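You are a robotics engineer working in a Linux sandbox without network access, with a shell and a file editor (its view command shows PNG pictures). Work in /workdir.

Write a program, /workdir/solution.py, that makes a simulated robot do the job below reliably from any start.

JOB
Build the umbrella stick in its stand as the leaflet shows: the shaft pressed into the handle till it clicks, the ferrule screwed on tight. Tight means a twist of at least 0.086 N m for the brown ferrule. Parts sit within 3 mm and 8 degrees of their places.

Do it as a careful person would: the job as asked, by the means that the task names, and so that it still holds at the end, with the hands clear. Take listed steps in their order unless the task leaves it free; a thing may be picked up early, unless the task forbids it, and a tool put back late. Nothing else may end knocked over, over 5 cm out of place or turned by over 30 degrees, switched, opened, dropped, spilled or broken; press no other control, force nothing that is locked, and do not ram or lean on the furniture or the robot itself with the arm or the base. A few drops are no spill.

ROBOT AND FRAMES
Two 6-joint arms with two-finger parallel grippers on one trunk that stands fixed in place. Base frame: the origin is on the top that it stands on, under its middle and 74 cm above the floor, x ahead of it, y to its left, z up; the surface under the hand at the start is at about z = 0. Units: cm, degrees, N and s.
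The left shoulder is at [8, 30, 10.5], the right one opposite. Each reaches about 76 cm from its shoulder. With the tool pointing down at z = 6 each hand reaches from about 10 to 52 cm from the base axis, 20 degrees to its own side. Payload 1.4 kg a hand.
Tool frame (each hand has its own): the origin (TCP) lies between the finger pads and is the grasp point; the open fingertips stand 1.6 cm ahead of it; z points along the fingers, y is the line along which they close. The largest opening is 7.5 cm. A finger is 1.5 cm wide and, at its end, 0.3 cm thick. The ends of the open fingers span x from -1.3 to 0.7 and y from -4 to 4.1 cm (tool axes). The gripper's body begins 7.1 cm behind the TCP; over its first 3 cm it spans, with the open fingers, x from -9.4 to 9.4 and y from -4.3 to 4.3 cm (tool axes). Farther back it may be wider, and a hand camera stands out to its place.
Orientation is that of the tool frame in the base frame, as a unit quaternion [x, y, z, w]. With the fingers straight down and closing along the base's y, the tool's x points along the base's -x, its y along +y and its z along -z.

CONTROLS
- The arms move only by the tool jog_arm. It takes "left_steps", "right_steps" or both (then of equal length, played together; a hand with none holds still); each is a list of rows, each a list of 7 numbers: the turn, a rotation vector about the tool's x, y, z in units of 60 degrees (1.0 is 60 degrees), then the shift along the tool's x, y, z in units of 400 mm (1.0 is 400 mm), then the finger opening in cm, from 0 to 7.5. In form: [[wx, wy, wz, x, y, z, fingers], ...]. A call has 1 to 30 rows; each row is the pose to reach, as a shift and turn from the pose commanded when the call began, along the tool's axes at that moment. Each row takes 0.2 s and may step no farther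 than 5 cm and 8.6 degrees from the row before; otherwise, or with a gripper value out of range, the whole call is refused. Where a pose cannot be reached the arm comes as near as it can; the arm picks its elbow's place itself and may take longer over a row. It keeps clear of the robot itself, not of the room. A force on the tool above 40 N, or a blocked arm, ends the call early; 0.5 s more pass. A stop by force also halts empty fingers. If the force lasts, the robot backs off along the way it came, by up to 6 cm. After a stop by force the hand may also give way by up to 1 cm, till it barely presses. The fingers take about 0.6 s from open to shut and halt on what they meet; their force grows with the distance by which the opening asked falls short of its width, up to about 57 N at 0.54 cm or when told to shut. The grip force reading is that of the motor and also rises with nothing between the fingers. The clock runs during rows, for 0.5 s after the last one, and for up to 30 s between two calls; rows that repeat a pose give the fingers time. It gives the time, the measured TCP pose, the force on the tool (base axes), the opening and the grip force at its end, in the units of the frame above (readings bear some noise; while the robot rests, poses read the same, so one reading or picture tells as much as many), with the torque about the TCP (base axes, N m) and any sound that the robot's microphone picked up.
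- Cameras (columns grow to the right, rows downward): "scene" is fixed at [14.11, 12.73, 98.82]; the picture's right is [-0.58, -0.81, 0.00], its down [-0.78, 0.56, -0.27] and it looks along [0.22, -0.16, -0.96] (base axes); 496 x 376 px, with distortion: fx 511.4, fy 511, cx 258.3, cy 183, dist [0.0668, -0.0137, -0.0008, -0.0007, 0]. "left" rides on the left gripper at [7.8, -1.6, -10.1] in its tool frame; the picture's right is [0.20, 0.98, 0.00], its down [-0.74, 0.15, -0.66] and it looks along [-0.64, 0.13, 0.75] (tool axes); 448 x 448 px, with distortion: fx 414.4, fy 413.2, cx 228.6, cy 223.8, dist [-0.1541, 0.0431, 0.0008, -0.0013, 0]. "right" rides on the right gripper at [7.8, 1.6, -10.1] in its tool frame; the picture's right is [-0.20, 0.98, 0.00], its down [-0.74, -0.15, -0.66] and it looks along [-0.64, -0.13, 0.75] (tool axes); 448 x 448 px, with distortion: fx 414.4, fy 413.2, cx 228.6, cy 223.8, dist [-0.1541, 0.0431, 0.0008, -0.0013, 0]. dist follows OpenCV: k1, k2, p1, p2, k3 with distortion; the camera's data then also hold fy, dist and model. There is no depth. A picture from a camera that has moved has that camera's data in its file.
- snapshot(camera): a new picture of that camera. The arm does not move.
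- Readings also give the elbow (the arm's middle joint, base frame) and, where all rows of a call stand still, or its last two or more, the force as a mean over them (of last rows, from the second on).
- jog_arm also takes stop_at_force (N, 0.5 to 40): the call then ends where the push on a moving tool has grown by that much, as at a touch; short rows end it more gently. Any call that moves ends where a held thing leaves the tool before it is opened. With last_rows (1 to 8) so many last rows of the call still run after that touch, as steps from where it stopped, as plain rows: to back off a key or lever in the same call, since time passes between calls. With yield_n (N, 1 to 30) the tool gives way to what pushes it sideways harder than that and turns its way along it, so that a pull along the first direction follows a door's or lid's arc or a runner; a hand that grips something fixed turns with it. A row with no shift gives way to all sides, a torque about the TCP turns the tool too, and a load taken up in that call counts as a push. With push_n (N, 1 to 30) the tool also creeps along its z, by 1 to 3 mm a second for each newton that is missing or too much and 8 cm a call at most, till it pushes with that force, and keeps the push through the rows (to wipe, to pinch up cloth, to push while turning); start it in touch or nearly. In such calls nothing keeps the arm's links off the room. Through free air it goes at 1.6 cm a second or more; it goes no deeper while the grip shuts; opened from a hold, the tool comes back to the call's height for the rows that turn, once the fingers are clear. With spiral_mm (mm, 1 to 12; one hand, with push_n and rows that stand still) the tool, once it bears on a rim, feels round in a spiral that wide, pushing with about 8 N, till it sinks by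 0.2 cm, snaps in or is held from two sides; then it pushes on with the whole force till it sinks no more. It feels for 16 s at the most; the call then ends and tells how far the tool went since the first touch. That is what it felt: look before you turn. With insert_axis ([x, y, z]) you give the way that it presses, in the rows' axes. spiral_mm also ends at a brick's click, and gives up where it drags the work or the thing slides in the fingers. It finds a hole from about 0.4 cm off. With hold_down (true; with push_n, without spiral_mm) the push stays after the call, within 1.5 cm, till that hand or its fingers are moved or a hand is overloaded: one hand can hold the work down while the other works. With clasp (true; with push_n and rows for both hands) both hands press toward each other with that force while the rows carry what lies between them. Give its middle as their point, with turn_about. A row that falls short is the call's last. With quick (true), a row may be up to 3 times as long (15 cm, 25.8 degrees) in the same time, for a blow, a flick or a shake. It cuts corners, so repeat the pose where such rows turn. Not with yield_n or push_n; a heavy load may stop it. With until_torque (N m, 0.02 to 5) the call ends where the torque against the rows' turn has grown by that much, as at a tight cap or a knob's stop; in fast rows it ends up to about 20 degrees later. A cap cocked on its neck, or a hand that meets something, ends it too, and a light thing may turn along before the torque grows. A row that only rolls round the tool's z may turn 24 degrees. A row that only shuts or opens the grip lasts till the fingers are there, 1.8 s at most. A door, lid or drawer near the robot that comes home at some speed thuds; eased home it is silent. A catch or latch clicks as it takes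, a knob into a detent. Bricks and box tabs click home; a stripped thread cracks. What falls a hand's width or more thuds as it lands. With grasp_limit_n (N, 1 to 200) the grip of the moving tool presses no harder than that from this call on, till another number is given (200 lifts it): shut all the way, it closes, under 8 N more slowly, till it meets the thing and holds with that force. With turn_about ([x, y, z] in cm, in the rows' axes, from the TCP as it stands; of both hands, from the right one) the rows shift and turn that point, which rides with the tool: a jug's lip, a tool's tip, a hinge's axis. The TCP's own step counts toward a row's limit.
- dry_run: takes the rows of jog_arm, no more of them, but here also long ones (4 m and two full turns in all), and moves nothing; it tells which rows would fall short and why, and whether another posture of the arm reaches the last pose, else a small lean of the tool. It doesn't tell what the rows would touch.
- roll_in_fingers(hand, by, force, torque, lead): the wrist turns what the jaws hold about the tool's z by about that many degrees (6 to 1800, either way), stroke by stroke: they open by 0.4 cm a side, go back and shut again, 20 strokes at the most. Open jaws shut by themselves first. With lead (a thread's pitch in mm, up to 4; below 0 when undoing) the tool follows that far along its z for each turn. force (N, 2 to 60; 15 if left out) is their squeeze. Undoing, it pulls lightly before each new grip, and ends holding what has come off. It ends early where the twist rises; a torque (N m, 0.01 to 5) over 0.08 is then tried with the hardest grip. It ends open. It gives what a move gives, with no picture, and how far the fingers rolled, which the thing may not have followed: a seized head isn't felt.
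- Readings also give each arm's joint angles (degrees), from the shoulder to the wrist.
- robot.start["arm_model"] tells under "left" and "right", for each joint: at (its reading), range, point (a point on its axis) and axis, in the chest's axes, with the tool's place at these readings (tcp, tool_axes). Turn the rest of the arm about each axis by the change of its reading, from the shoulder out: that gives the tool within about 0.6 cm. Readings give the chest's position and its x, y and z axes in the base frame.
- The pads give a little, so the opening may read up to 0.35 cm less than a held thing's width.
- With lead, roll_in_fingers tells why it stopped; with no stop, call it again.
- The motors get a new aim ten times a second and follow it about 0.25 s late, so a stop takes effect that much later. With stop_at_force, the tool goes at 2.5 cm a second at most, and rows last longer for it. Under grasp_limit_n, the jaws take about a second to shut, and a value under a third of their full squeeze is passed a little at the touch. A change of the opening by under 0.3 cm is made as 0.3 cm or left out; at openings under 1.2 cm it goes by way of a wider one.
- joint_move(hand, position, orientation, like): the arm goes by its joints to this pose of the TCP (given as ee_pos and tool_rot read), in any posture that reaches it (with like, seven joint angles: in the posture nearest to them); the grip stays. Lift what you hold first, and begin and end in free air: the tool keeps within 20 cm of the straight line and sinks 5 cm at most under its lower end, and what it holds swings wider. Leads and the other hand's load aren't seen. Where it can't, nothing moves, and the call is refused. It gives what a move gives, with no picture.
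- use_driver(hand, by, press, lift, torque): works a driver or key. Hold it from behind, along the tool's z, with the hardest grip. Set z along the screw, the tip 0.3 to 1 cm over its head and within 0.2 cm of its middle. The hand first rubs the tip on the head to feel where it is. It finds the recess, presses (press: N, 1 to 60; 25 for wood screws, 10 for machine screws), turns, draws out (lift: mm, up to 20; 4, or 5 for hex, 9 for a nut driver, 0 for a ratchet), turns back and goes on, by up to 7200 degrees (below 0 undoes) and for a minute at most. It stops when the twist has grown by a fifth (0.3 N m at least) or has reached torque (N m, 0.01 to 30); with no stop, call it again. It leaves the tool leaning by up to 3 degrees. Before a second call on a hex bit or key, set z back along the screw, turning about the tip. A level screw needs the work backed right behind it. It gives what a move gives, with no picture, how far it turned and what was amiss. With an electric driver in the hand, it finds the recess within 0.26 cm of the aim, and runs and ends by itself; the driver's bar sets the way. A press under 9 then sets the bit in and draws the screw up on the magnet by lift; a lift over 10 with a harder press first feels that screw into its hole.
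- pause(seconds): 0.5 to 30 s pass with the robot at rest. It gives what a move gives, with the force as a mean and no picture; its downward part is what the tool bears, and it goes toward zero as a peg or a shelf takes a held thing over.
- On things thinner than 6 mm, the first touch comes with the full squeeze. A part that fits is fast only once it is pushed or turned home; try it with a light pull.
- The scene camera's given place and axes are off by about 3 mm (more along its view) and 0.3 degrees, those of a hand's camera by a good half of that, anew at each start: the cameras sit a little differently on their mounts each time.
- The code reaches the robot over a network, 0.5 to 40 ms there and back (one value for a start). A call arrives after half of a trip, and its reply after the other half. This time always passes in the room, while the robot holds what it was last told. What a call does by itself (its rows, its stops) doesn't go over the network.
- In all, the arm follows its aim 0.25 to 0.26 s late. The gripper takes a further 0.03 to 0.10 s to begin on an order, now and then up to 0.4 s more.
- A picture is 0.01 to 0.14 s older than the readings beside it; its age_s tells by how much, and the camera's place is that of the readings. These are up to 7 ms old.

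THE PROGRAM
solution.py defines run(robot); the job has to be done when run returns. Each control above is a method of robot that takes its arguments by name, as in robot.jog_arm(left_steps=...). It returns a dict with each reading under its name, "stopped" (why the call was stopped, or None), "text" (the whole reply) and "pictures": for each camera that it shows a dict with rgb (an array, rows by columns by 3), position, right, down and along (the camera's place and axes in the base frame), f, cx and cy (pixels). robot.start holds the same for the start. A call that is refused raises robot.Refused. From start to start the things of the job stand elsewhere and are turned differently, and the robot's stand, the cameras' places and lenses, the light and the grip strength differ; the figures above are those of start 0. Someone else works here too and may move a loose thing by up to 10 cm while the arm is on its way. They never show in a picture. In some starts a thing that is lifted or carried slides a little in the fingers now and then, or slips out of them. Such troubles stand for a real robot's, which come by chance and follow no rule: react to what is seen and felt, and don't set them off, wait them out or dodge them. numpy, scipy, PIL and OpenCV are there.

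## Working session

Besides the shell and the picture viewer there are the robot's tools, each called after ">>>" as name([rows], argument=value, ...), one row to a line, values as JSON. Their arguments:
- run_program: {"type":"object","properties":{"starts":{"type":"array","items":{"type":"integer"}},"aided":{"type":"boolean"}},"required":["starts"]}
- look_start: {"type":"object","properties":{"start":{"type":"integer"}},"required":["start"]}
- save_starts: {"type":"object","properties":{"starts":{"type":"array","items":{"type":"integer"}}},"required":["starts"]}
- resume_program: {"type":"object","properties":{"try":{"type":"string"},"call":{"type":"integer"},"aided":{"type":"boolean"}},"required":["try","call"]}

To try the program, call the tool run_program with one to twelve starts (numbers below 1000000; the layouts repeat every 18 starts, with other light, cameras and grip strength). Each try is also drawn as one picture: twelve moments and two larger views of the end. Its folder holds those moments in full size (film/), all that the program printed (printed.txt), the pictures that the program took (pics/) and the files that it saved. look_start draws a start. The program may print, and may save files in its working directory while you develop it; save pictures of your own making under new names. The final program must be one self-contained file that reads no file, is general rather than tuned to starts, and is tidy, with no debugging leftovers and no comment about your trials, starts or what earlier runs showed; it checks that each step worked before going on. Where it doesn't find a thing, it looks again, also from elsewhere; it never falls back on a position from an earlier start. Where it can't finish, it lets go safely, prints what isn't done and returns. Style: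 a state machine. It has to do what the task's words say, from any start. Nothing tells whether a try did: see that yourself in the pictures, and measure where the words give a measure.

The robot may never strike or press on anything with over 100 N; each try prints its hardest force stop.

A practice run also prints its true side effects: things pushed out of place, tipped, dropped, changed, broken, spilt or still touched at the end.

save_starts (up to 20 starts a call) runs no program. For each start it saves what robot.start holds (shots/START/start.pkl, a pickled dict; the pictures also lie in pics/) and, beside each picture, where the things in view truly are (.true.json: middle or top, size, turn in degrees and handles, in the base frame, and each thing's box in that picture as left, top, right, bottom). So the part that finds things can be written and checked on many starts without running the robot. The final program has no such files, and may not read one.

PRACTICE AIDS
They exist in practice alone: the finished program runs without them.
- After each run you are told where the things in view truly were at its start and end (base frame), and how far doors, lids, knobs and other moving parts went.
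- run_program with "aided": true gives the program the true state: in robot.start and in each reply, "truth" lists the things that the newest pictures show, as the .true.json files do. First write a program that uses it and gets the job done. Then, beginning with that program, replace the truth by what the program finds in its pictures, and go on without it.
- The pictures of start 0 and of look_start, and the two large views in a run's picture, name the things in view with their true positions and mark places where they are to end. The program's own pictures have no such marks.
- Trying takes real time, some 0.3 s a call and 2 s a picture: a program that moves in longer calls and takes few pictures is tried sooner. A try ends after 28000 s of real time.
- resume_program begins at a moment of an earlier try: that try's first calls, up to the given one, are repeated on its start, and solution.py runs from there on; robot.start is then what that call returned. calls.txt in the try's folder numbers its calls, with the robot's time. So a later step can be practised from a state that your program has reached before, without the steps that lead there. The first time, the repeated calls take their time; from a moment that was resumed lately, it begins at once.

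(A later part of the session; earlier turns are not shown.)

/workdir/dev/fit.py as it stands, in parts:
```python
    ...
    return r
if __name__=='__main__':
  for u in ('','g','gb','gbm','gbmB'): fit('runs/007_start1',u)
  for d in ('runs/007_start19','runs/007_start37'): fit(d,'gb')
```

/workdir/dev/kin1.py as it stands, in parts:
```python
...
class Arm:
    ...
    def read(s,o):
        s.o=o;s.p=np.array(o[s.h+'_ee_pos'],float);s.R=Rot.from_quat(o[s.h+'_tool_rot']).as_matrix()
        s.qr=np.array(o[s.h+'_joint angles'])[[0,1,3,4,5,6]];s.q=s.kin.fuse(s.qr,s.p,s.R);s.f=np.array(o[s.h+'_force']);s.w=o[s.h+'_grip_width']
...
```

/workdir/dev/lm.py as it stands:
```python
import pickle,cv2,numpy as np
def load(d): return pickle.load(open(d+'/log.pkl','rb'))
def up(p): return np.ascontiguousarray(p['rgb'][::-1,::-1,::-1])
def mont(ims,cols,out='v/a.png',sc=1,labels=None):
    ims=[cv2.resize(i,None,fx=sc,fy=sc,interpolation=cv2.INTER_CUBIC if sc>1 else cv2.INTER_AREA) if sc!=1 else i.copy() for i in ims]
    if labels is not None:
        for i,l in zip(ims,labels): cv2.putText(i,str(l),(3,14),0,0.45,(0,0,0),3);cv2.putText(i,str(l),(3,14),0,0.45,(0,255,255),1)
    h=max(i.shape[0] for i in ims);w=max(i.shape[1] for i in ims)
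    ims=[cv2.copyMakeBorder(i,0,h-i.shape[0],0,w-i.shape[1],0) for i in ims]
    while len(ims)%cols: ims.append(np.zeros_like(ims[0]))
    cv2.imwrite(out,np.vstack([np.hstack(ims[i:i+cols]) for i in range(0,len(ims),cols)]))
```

View /workdir/v/a.png

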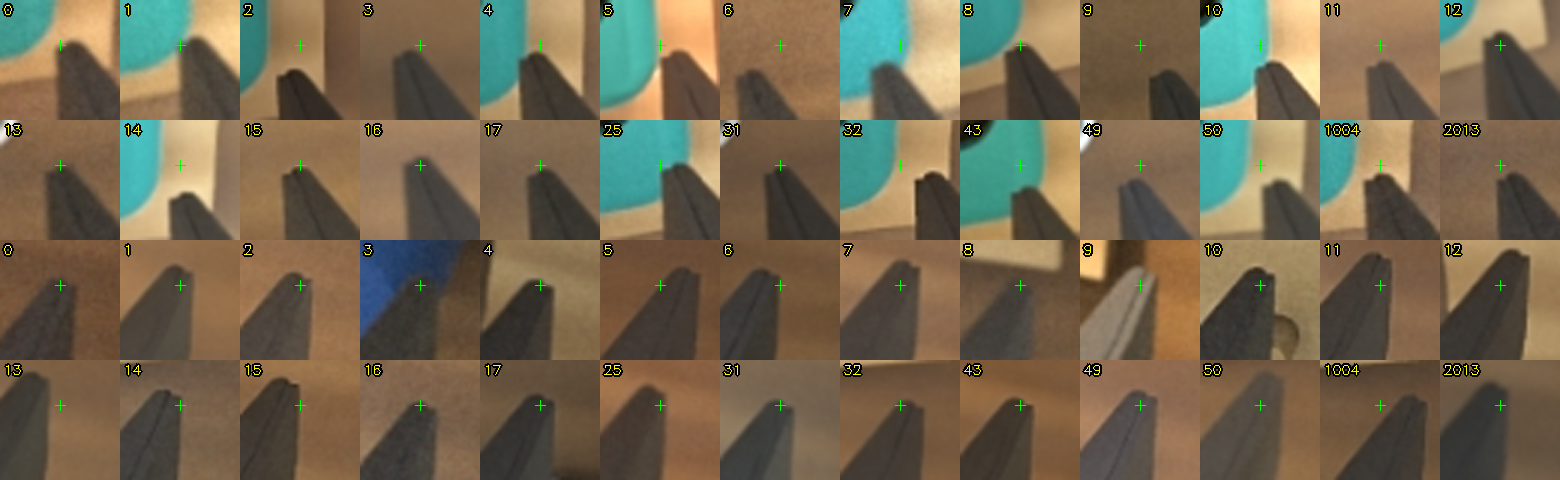

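```bash
cd /workdir; mkdir -p src; cat > src/a_base.py <<'EOF'
"""Builds the umbrella stick in its stand.

Lengths are in cm and angles in degrees. A pose is a 4 x 4 matrix; a part's own frame lies in the
middle of its foot, with z up its axis.
"""
import itertools
import time, pickle  #DBG

import cv2
import numpy as np
from scipy.spatial.transform import Rotation

rad, deg = np.radians, np.degrees
norm = np.linalg.norm
UP = np.array([0.0, 0.0, 1.0])


class Trouble(Exception):
    """A step did not work; the state machine decides what to try next."""


# ---------------------------------------------------------------------------------- geometry

def unit(v):
    v = np.asarray(v, float)
    return v / np.maximum(norm(v, axis=-1, keepdims=True), 1e-12)


def spin(axis, angle):
    """Rotation matrices about the x (0), y (1) or z (2) axis."""
    angle = rad(np.asarray(angle, float))
    i, j = (axis + 1) % 3, (axis + 2) % 3
    m = np.zeros(angle.shape + (3, 3))
    m[..., axis, axis] = 1
    m[..., i, i] = m[..., j, j] = np.cos(angle)
    m[..., j, i] = np.sin(angle)
    m[..., i, j] = -m[..., j, i]
    return m


def turn(vector):
    return cv2.Rodrigues(rad(np.asarray(vector, float)))[0]


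def turn_of(matrix):
    return deg(Rotation.from_matrix(matrix).as_rotvec())


def angle_between(a, b):
    return deg(np.arctan2(norm(np.cross(a, b)), np.dot(a, b)))


def swing(a, b):
    """The shortest rotation that takes direction a to direction b."""
    axis = np.cross(a, b)
    if norm(axis) < 1e-9:
        axis = np.cross(a, [0.6, 0.8, 0.0])
    return turn(unit(axis) * angle_between(a, b))


def heading(v):
    return deg(np.arctan2(v[1], v[0]))


def wrap(angle, period=360.0):
    return (angle + period / 2) % period - period / 2


def pose(position=(0, 0, 0), rotation=np.eye(3)):
    m = np.eye(4)
    m[:3, :3], m[:3, 3] = rotation, position
    return m


def inverse(m):
    return pose(-m[:3, :3].T @ m[:3, 3], m[:3, :3].T)


def carry(m, points):
    return np.asarray(points, float) @ m[:3, :3].T + m[:3, 3]


def moved(m, shift=(0, 0, 0), rotation=np.eye(3), about=None):
    """The pose after a turn about a point (its own origin by default) and a shift, in base axes."""
    about = m[:3, 3] if about is None else about
    return pose(about + rotation @ (m[:3, 3] - about) + shift, rotation @ m[:3, :3])


def blend(a, b, share):
    return moved(a, (b[:3, 3] - a[:3, 3]) * share, turn(turn_of(b[:3, :3] @ a[:3, :3].T) * share))


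def leaning(azimuth, lean):
    """Tool axes with the fingers leaning from straight down toward an azimuth, closing level."""
    return spin(2, azimuth) @ spin(1, 180 - lean)


# -------------------------------------------------------------------------------- kinematics

SHOULDER, UPPER_ARM, FOREARM, WRIST, HAND = 2.0, 26.4, (-6.0, 0.0, 24.5), 7.4, (4.4, 0.0, 16.62)
FLEX = np.array([0.0, 0.045, 0.09, 0.3, 1.1, 0.0])      # degrees per N m of the arm's own weight
PLAY = np.array([0.18, 0.05, 0.04, 0.055, 0.08, 0.1])   # between motor and link, either way


class Chain:
    """One arm's joints; the motors' angles differ from the links' by offsets and by flex."""

    def __init__(self, hand, start):
        model = start["arm_model"][hand]
        self.side = 1 if hand == "right" else -1
        self.base = np.round(np.add(start["chest position"], [*model["point"][0][:2], 0]), 1)
        self.low, self.high = np.delete(np.array(model["range"]), 2, 0).T
        self.offset = np.zeros(6)

    def frames(self, q):
        """Tool poses, joint pivots and joint axes for link angles (..., 6)."""
        q, s = np.asarray(q, float), self.side
        r1 = spin(2, s * q[..., 0])
        r2 = r1 @ spin(1, q[..., 1])
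        r3 = r2 @ spin(1, q[..., 2])
        r4 = r3 @ spin(1, q[..., 3])
        r6 = r4 @ spin(0, s * (q[..., 4] - 90)) @ spin(2, s * q[..., 5])
        p2 = self.base + r1[..., 0] * SHOULDER
        p3 = p2 + r2[..., 2] * UPPER_ARM
        p4 = p3 + r3 @ FOREARM
        p5 = p4 + r4[..., 2] * WRIST
        tool = np.zeros(q.shape[:-1] + (4, 4))
        tool[..., :3, :3], tool[..., :3, 3], tool[..., 3, 3] = r6, p5 + r6 @ HAND, 1
        pivots = np.stack([self.base + 0 * p2, p2, p3, p4, p5, p5], -2)
        axes = np.stack([s * r1[..., 2], r1[..., 1], r1[..., 1], r1[..., 1], s * r4[..., 0], s * r6[..., 2]], -2)
        return tool, pivots, axes

    def twists(self, q, point):
        """Shift of a point of the hand, and the hand's turn, per degree of each joint (6 x 6)."""
        _, pivots, axes = self.frames(q)
        return np.vstack([rad(np.cross(axes, point - pivots)).T, axes.T])

    def solve(self, tool):
        """Link angles for a tool pose, or None if it is too far away."""
        w = tool[:3, 3] - tool[:3, :3] @ HAND - self.base
        m = spin(2, -heading(w)) @ tool[:3, :3]
        pitch = wrap(deg(np.arctan2(m[0, 2], m[2, 2])) - 130) + 130
        x = np.hypot(w[0], w[1]) - SHOULDER - WRIST * np.sin(rad(pitch))
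        z = w[2] - WRIST * np.cos(rad(pitch))
        length = norm(FOREARM)
        cosine = (x * x + z * z - UPPER_ARM ** 2 - length ** 2) / (2 * UPPER_ARM * length)
        if abs(cosine) > 1:
            return None
        bend = np.arccos(cosine)
        q2 = deg(np.arctan2(x, z) - np.arctan2(length * np.sin(bend), UPPER_ARM + length * cosine))
        q3 = deg(bend - np.arctan2(FOREARM[0], FOREARM[2]))
        q5 = 90 - self.side * deg(np.arcsin(np.clip(m[1, 2], -1, 1)))
        return np.array([self.side * heading(w), q2, q3, pitch - q2 - q3, q5, self.side * heading(m[1, 1::-1])])

    def sag(self, q):
        tool, p, axes = self.frames(q)
        weights = np.array([0.0, 1.3, 1.0, 0.45, 0.4, 0.6]) * 0.0981
        centres = np.array([p[0], (p[1] + p[2]) / 2, (p[2] + p[3]) / 2, 0.4 * p[3] + 0.6 * p[4], p[4],
                            p[4] + 7 * tool[:3, 2]])
        levers = np.array([weights[j:] @ (centres[j:] - p[j]) for j in range(6)])
        return FLEX * np.sum(axes * np.cross(levers, -UP), 1)

    def links(self, motors):
        return motors + self.offset + self.sag(motors)

    def tool(self, motors):
        return self.frames(self.links(motors))[0]

    def motors(self, tool, margin=2.0):
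        """Motor angles for a true tool pose, or None if it is out of reach."""
        q = self.solve(tool)
        if q is None:
            return None
        q = q - self.offset - self.sag(q - self.offset)
        return q if self.room(q) >= margin else None

    def room(self, q):
        """How far the joints are from their limits and the elbow from being straight."""
        return min((q - self.low).min(), (self.high - q).min(), q[2] - 12)


# ----------------------------------------------------------------------------------- cameras

class View:
    """A picture with its lens and the pose of its camera."""

    def __init__(self, picture):
        self.rgb = np.ascontiguousarray(picture["rgb"], np.uint8)
        self.height, self.width = self.rgb.shape[:2]
        self.focal = np.array([picture["f"], picture.get("fy", picture["f"])])
        self.centre = np.array([picture["cx"], picture["cy"]]) - 0.5
        self.lens = np.array(picture.get("dist", np.zeros(5)), float)
        axes = np.array([picture["right"], picture["down"], picture["along"]]).T
        self.pose = pose(picture["position"], Rotation.from_matrix(axes).as_matrix())

    @property
    def eye(self):
        return self.pose[:3, 3]

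    def project(self, points):
        p = (np.asarray(points, float) - self.eye) @ self.pose[:3, :3]
        depth = np.maximum(p[..., 2], 0.01)
        x, y = np.clip(p[..., 0] / depth, -1.2, 1.2), np.clip(p[..., 1] / depth, -1.2, 1.2)
        k1, k2, p1, p2, k3 = self.lens
        r = x * x + y * y
        gain = 1 + r * (k1 + r * (k2 + r * k3))
        bent = [x * gain + 2 * p1 * x * y + p2 * (r + 2 * x * x), y * gain + p1 * (r + 2 * y * y) + 2 * p2 * x * y]
        return np.stack(bent, -1) * self.focal + self.centre

    def rays(self, pixels):
        """Unit directions of pixels in the camera's own axes."""
        matrix = np.array([[self.focal[0], 0, self.centre[0]], [0, self.focal[1], self.centre[1]], [0, 0, 1]])
        flat = cv2.undistortPoints(np.asarray(pixels, float).reshape(-1, 1, 2), matrix, self.lens)[:, 0]
        return unit(np.c_[flat, np.ones(len(flat))])

    def on_level(self, pixels, z):
        rays = self.rays(pixels) @ self.pose[:3, :3].T
        return self.eye + rays * ((z - self.eye[2]) / np.minimum(rays[:, 2], -1e-3))[:, None]

    def inside(self, pixels, border=3):
        return np.all((pixels >= border) & (pixels <= np.array([self.width, self.height]) - 1 - border), -1)


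def sample(image, pixels):
    """Bilinear values of an image at pixels (..., 2)."""
    flat = np.asarray(pixels, np.float32).reshape(-1, 2)
    grid = np.resize(flat, (len(flat) // 1024 + 1, 1024, 2)) if len(flat) else np.zeros((1, 1024, 2), np.float32)
    values = cv2.remap(image, grid, None, cv2.INTER_LINEAR, borderMode=cv2.BORDER_REPLICATE)
    return values.reshape((-1,) + image.shape[2:])[:len(flat)].reshape(np.shape(pixels)[:-1] + image.shape[2:])
EOF
cat > dev/cal_test.py <<'EOF'
exec(open('src/a_base.py').read())
import sys;sys.path.insert(0,'dev')
from lm import *
np.set_printoptions(precision=2,suppress=True,linewidth=170)
class A: pass
def mk(st,L):
    arms={}
    for h in('right','left'):
        a=A();a.hand=h;a.chain=Chain(h,st);arms[h]=a
        M=[inverse(a.chain.frames(l['q'])[0])@View(l['pic']).pose for l in L if l['h']==h]
        a.mount=pose(np.mean([m[:3,3] for m in M],0),Rotation.from_matrix([m[:3,:3] for m in M]).mean().as_matrix())
    V=[]
    for l in L:
        v=View(l['pic']);v.arm=arms[l['h']];v.q=l['q'];v.slack=-PLAY*np.tanh((l['qc']-l['q'])/.2);v.l=l;V.append(v)
    return arms,V
def place(v,extra=0):
    v.links=v.arm.chain.links(v.q)+v.slack+extra;v.pose=v.arm.chain.frames(v.links)[0]@v.arm.mount
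def matches(V):
    sift=cv2.SIFT_create(900,contrastThreshold=0.02,enable_precise_upscale=True);F=[]
    fm={h:cv2.dilate((np.median([v.rgb.max(2) for v in V if v.arm.hand==h],0)<75).astype(np.uint8),np.ones((15,15))) for h in('right','left')}
    for v in V:
        k,d=sift.detectAndCompute(cv2.cvtColor(v.rgb,cv2.COLOR_RGB2GRAY),1-fm[v.arm.hand]);F.append((v.rays([a.pt for a in k]),d))
    out=[]
    for i,j in itertools.combinations(range(len(V)),2):
        m=[(a.queryIdx,a.trainIdx) for a,b in cv2.BFMatcher().knnMatch(F[i][1],F[j][1],k=2) if a.distance<.7*b.distance]
        if len(m)<15: continue
        m=np.array(m);a,b=F[i][0][m[:,0]],F[j][0][m[:,1]]
        ok=cv2.findEssentialMat(a[:,:2]/a[:,2:],b[:,:2]/b[:,2:],np.eye(3),cv2.RANSAC,.999,1/414)[1][:,0]>0
        if ok.sum()>=12: out.append((i,j,a[ok],b[ok]))
    return out
def calib(arms,V,M,ms=.17):
    H=list(arms.values());n=24+6*len(V);x=np.zeros(n);m0=[a.mount.copy() for a in H]
    sig=np.r_[np.tile([4]*6+[ms]*3+[.17]*3,2),np.tile(PLAY*.5+.01,len(V))]
    for it in range(16):
        for k,a in enumerate(H):
            y=x[12*k:];a.chain.offset=y[:6].copy();a.mount=moved(m0[k],y[6:9],turn(y[9:12]))
        T=np.zeros((len(V),6,n))
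        for i,v in enumerate(V):
            place(v,x[24+6*i:30+6*i]);k=12*H.index(v.arm);R=v.pose[:3,:3]@v.arm.mount[:3,:3].T
            T[i,:,k:k+6]=T[i,:,24+6*i:30+6*i]=v.arm.chain.twists(v.links,v.eye);T[i,:3,k+6:k+9]=T[i,3:,k+9:k+12]=R
        Hs=np.diag(sig**-2.);g=x/sig**2;E=[]
        for i,j,a,b in M:
            a=a@V[i].pose[:3,:3].T;b=b@V[j].pose[:3,:3].T;B=V[j].eye-V[i].eye;m=np.cross(a,b)
            ga,gb=np.cross(a,np.cross(b,B)),np.cross(b,np.cross(B,a));s=414/np.sqrt((ga**2+gb**2).sum(1));r=m@B*s
            J=np.c_[-m,rad(ga),m,rad(gb)]*s[:,None];w=1/(1+(r/max(.5,40*.6**it))**2);J2=np.vstack([T[i],T[j]])
            Hs+=J2.T@(J.T@(J*w[:,None]))@J2;g+=J2.T@(J.T@(r*w));E.append(r)
        x-=np.linalg.solve(Hs,g)
    Z=[]
    for i,j,a,b in M:
        a=a@V[i].pose[:3,:3].T;b=b@V[j].pose[:3,:3].T;B=V[j].eye-V[i].eye;m=np.cross(a,b)
        t=(np.cross(B,b)*m).sum(1)/(m*m).sum(1);X=V[i].eye+a*t[:,None];Z+=list(X[(abs(X[:,2])<.7)&(X[:,0]<52)&(norm(m,axis=1)>.2),2])
    print('res',np.median(abs(np.concatenate(E))).round(2),len(np.concatenate(E)),'table',len(Z),np.percentile(Z,[25,50,75]) if Z else '',x[:12],x[12:24],np.sqrt(np.diag(np.linalg.inv(Hs)))[:12],sep=' ')
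if __name__=='__main__':
  for d in ('runs/007_start1','runs/007_start19','runs/007_start37'):
    st,L=load(d);Lc=[l for l in L if l['tag']=='cal'];res=[]
    for sub in (Lc[::3],Lc[1::3],Lc):
        t=time.time();arms,V=mk(st,sub);M=matches(V);calib(arms,V,M)
        res.append(arms)
    for h in arms:
        q=arms[h].chain.motors(pose([34,2,22],leaning(45*arms[h].chain.side,36)));P=[a[h].chain.tool(q)@a[h].mount for a in res]
        print(h,[np.r_[p[:3,3]-P[2][:3,3],turn_of(p[:3,:3]@P[2][:3,:3].T)] for p in P[:2]])
    pickle.dump({h:(a.chain.offset,a.mount) for h,a in arms.items()},open(d+'/cal.pkl','wb'))
EOF
time python3 dev/cal_test.py
```

```text
res 0.12 15124 table 17 [-0.32 -0.07  0.19] [-0.83 -0.11  0.46  0.34  0.92  2.6  -0.28 -0.07 -0.11  0.    0.09  0.01] [ 1.19  0.23 -0.14 -2.01  1.02  2.48 -0.14 -0.02  0.08 -0.07  0.01  0.  ] [0.12 0.16 0.21 0.15 0.1  0.19 0.07 0.05 0.08 0.09 0.07 0.17]
res 0.12 12203 table 21 [-0.14  0.21  0.53] [-0.91 -0.01  0.85  0.04  0.77  2.73 -0.13 -0.15 -0.03 -0.05  0.1   0.03] [ 1.32  0.56  0.1  -2.22  1.    2.64 -0.09  0.03  0.11  0.09 -0.03 -0.01] [0.11 0.15 0.21 0.15 0.07 0.19 0.06 0.05 0.08 0.08 0.07 0.17]
res 0.12 129753 table 161 [-0.24  0.02  0.35] [-0.95 -0.1   0.55  0.36  0.89  2.59 -0.29 -0.15 -0.12 -0.08  0.17  0.03] [ 1.36  0.33 -0.14 -2.03  1.    2.59 -0.21  0.03  0.15 -0.03  0.08 -0.  ] [0.05 0.06 0.09 0.06 0.04 0.17 0.03 0.04 0.03 0.03 0.03 0.17]
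right [array([-0.07,  0.09,  0.02,  0.05, -0.19,  0.07]), array([-0.07,  0.05, -0.33,  0.1 ,  0.1 , -0.05])]
left [array([-0.04,  0.14,  0.03, -0.03, -0.2 ,  0.11]), array([-0.03,  0.03, -0.23,  0.04,  0.21,  0.01])]
res 0.12 16528 table 3 [-0.34 -0.11  0.11] [-0.85  0.14  0.19  0.57  0.89  2.34  0.14 -0.05 -0.22  0.05 -0.07  0.02] [ 1.16  0.46 -0.22 -2.06  0.97  2.84  0.01 -0.13  0.06 -0.02 -0.21  0.02] [0.12 0.16 0.21 0.15 0.1  0.19 0.07 0.05 0.08 0.09 0.07 0.17]
res 0.12 13598 table 11 [-0.19  0.12  0.36] [-0.86 -0.03  0.63  0.29  0.93  2.42  0.19 -0.09 -0.17  0.04  0.    0.03] [ 1.33  0.32  0.31 -2.34  1.07  3.02 -0.09 -0.13  0.11  0.09 -0.19  0.02] [0.11 0.14 0.19 0.15 0.07 0.19 0.06 0.05 0.08 0.07 0.07 0.17]
res 0.12 144074 table 139 [-0.44  0.25  0.51] [-0.89  0.03  0.39  0.46  0.92  2.36  0.19 -0.07 -0.29  0.03 -0.03  0.03] [ 1.34  0.4  -0.15 -2.07  1.01  2.96 -0.02 -0.12  0.08 -0.06 -0.2   0.02] [0.05 0.06 0.08 0.06 0.04 0.17 0.03 0.04 0.03 0.03 0.03 0.17]
right [array([ 0.05,  0.1 , -0.  , -0.01, -0.02,  0.06]), array([ 0.02,  0.06, -0.17, -0.02,  0.04, -0.02])]
left [array([ 0.07,  0.09,  0.  ,  0.  , -0.02,  0.03]), array([ 0.02, -0.04, -0.14, -0.  ,  0.16, -0.01])]
res 0.11 17054 table 11 [-0.48  0.01  0.27] [-0.95  0.1   0.25  0.52  0.9   2.67  0.1   0.09 -0.14  0.03  0.08 -0.01] [ 1.27  0.31 -0.04 -2.1   0.92  2.61  0.05 -0.2  -0.14  0.01 -0.06  0.04] [0.12 0.15 0.2  0.15 0.1  0.19 0.07 0.05 0.08 0.09 0.07 0.17]
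res 0.1 14269 table 8 [-0.15  0.02  0.4 ] [-0.96 -0.06  0.62  0.31  0.88  2.78  0.12  0.03 -0.14  0.02  0.06  0.  ] [ 1.46  0.3   0.09 -2.18  1.02  2.68 -0.01 -0.23 -0.09  0.09 -0.03  0.04] [0.11 0.14 0.19 0.15 0.06 0.19 0.06 0.05 0.07 0.07 0.07 0.17]
res 0.11 147243 table 119 [-0.29 -0.01  0.27] [-0.94 -0.01  0.45  0.43  0.87  2.68  0.1   0.04 -0.17  0.02  0.08 -0.  ] [ 1.4   0.36 -0.08 -2.07  0.98  2.72  0.03 -0.2  -0.16  0.04 -0.03  0.04] [0.05 0.06 0.08 0.06 0.04 0.17 0.03 0.04 0.03 0.03 0.03 0.17]
right [array([ 0.02,  0.07, -0.  , -0.03, -0.03, -0.02]), array([-0.02,  0.  , -0.1 ,  0.05,  0.03, -0.11])]
left [array([ 0.04,  0.06, -0.02, -0.03, -0.06, -0.  ]), array([ 0.  , -0.06, -0.09,  0.02, -0.02, -0.1 ])]
real	1m58.506s
user	2m45.213s
sys	0m3.888s
```

```bash
cd /workdir; cat > dev/fing.py <<'EOF'
exec(open('dev/cal_test.py').read().split("if __name__")[0])
def rect(v,T,xs,zs,sc):
    # T: pose whose x,y span the picture
    X,Z=np.meshgrid(np.arange(xs[0],xs[1],1/sc),np.arange(zs[0],zs[1],1/sc))
    px=v.project(carry(T,np.stack([X,Z,0*X],-1)));im=sample((255*(v.rgb/255.)**.55).astype(np.uint8),px)[...,::-1].copy();im[~v.inside(px,0)]=255
    for x in range(int(np.ceil(xs[0])),int(xs[1])+1):
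        for z in range(int(np.ceil(zs[0])),int(zs[1])+1): cv2.circle(im,(int((x-xs[0])*sc),int((z-zs[0])*sc)),3 if x==0 or z==0 else 1,(0,0,255) if x%5==0 or z%5==0 else (0,255,0),-1)
    return im
if __name__=='__main__':
  ims=[]
  for d in ('runs/007_start19',):
    st,L=load(d);arms,V=mk(st,L);cal=pickle.load(open(d+'/cal.pkl','rb'))
    for h in arms: arms[h].chain.offset,arms[h].mount=cal[h]
    for v in V: place(v)
    for i,y,xs,zs,sc in ((60,-3.75,(-10,4),(-10,3),40),(64,-3.75,(-10,4),(-10,3),40),(65,-.75,(-10,4),(-10,3),40),(63,0,(-12,12),(-20,3),23),(61,0,(-12,12),(-20,3),23),(63,-1.6,(-12,12),(-20,3),23)):
        T=arms['left'].chain.tool(V[i].l['ql'])@pose([0,y,0],spin(0,90));ims.append(rect(V[i],T,xs,zs,sc));print(carry(inverse(arms['left'].chain.tool(V[i].l['ql'])),V[i].eye))
  mont(ims,3)
EOF
python3 dev/fing.py
```

```text
[  0.94 -26.65  -2.01]
[ -9.31 -20.75   5.88]
[ -9.14 -20.74   5.96]
[  0.57 -24.62 -10.37]
[  3.02 -25.92  -1.75]
[  0.57 -24.62 -10.37]
```

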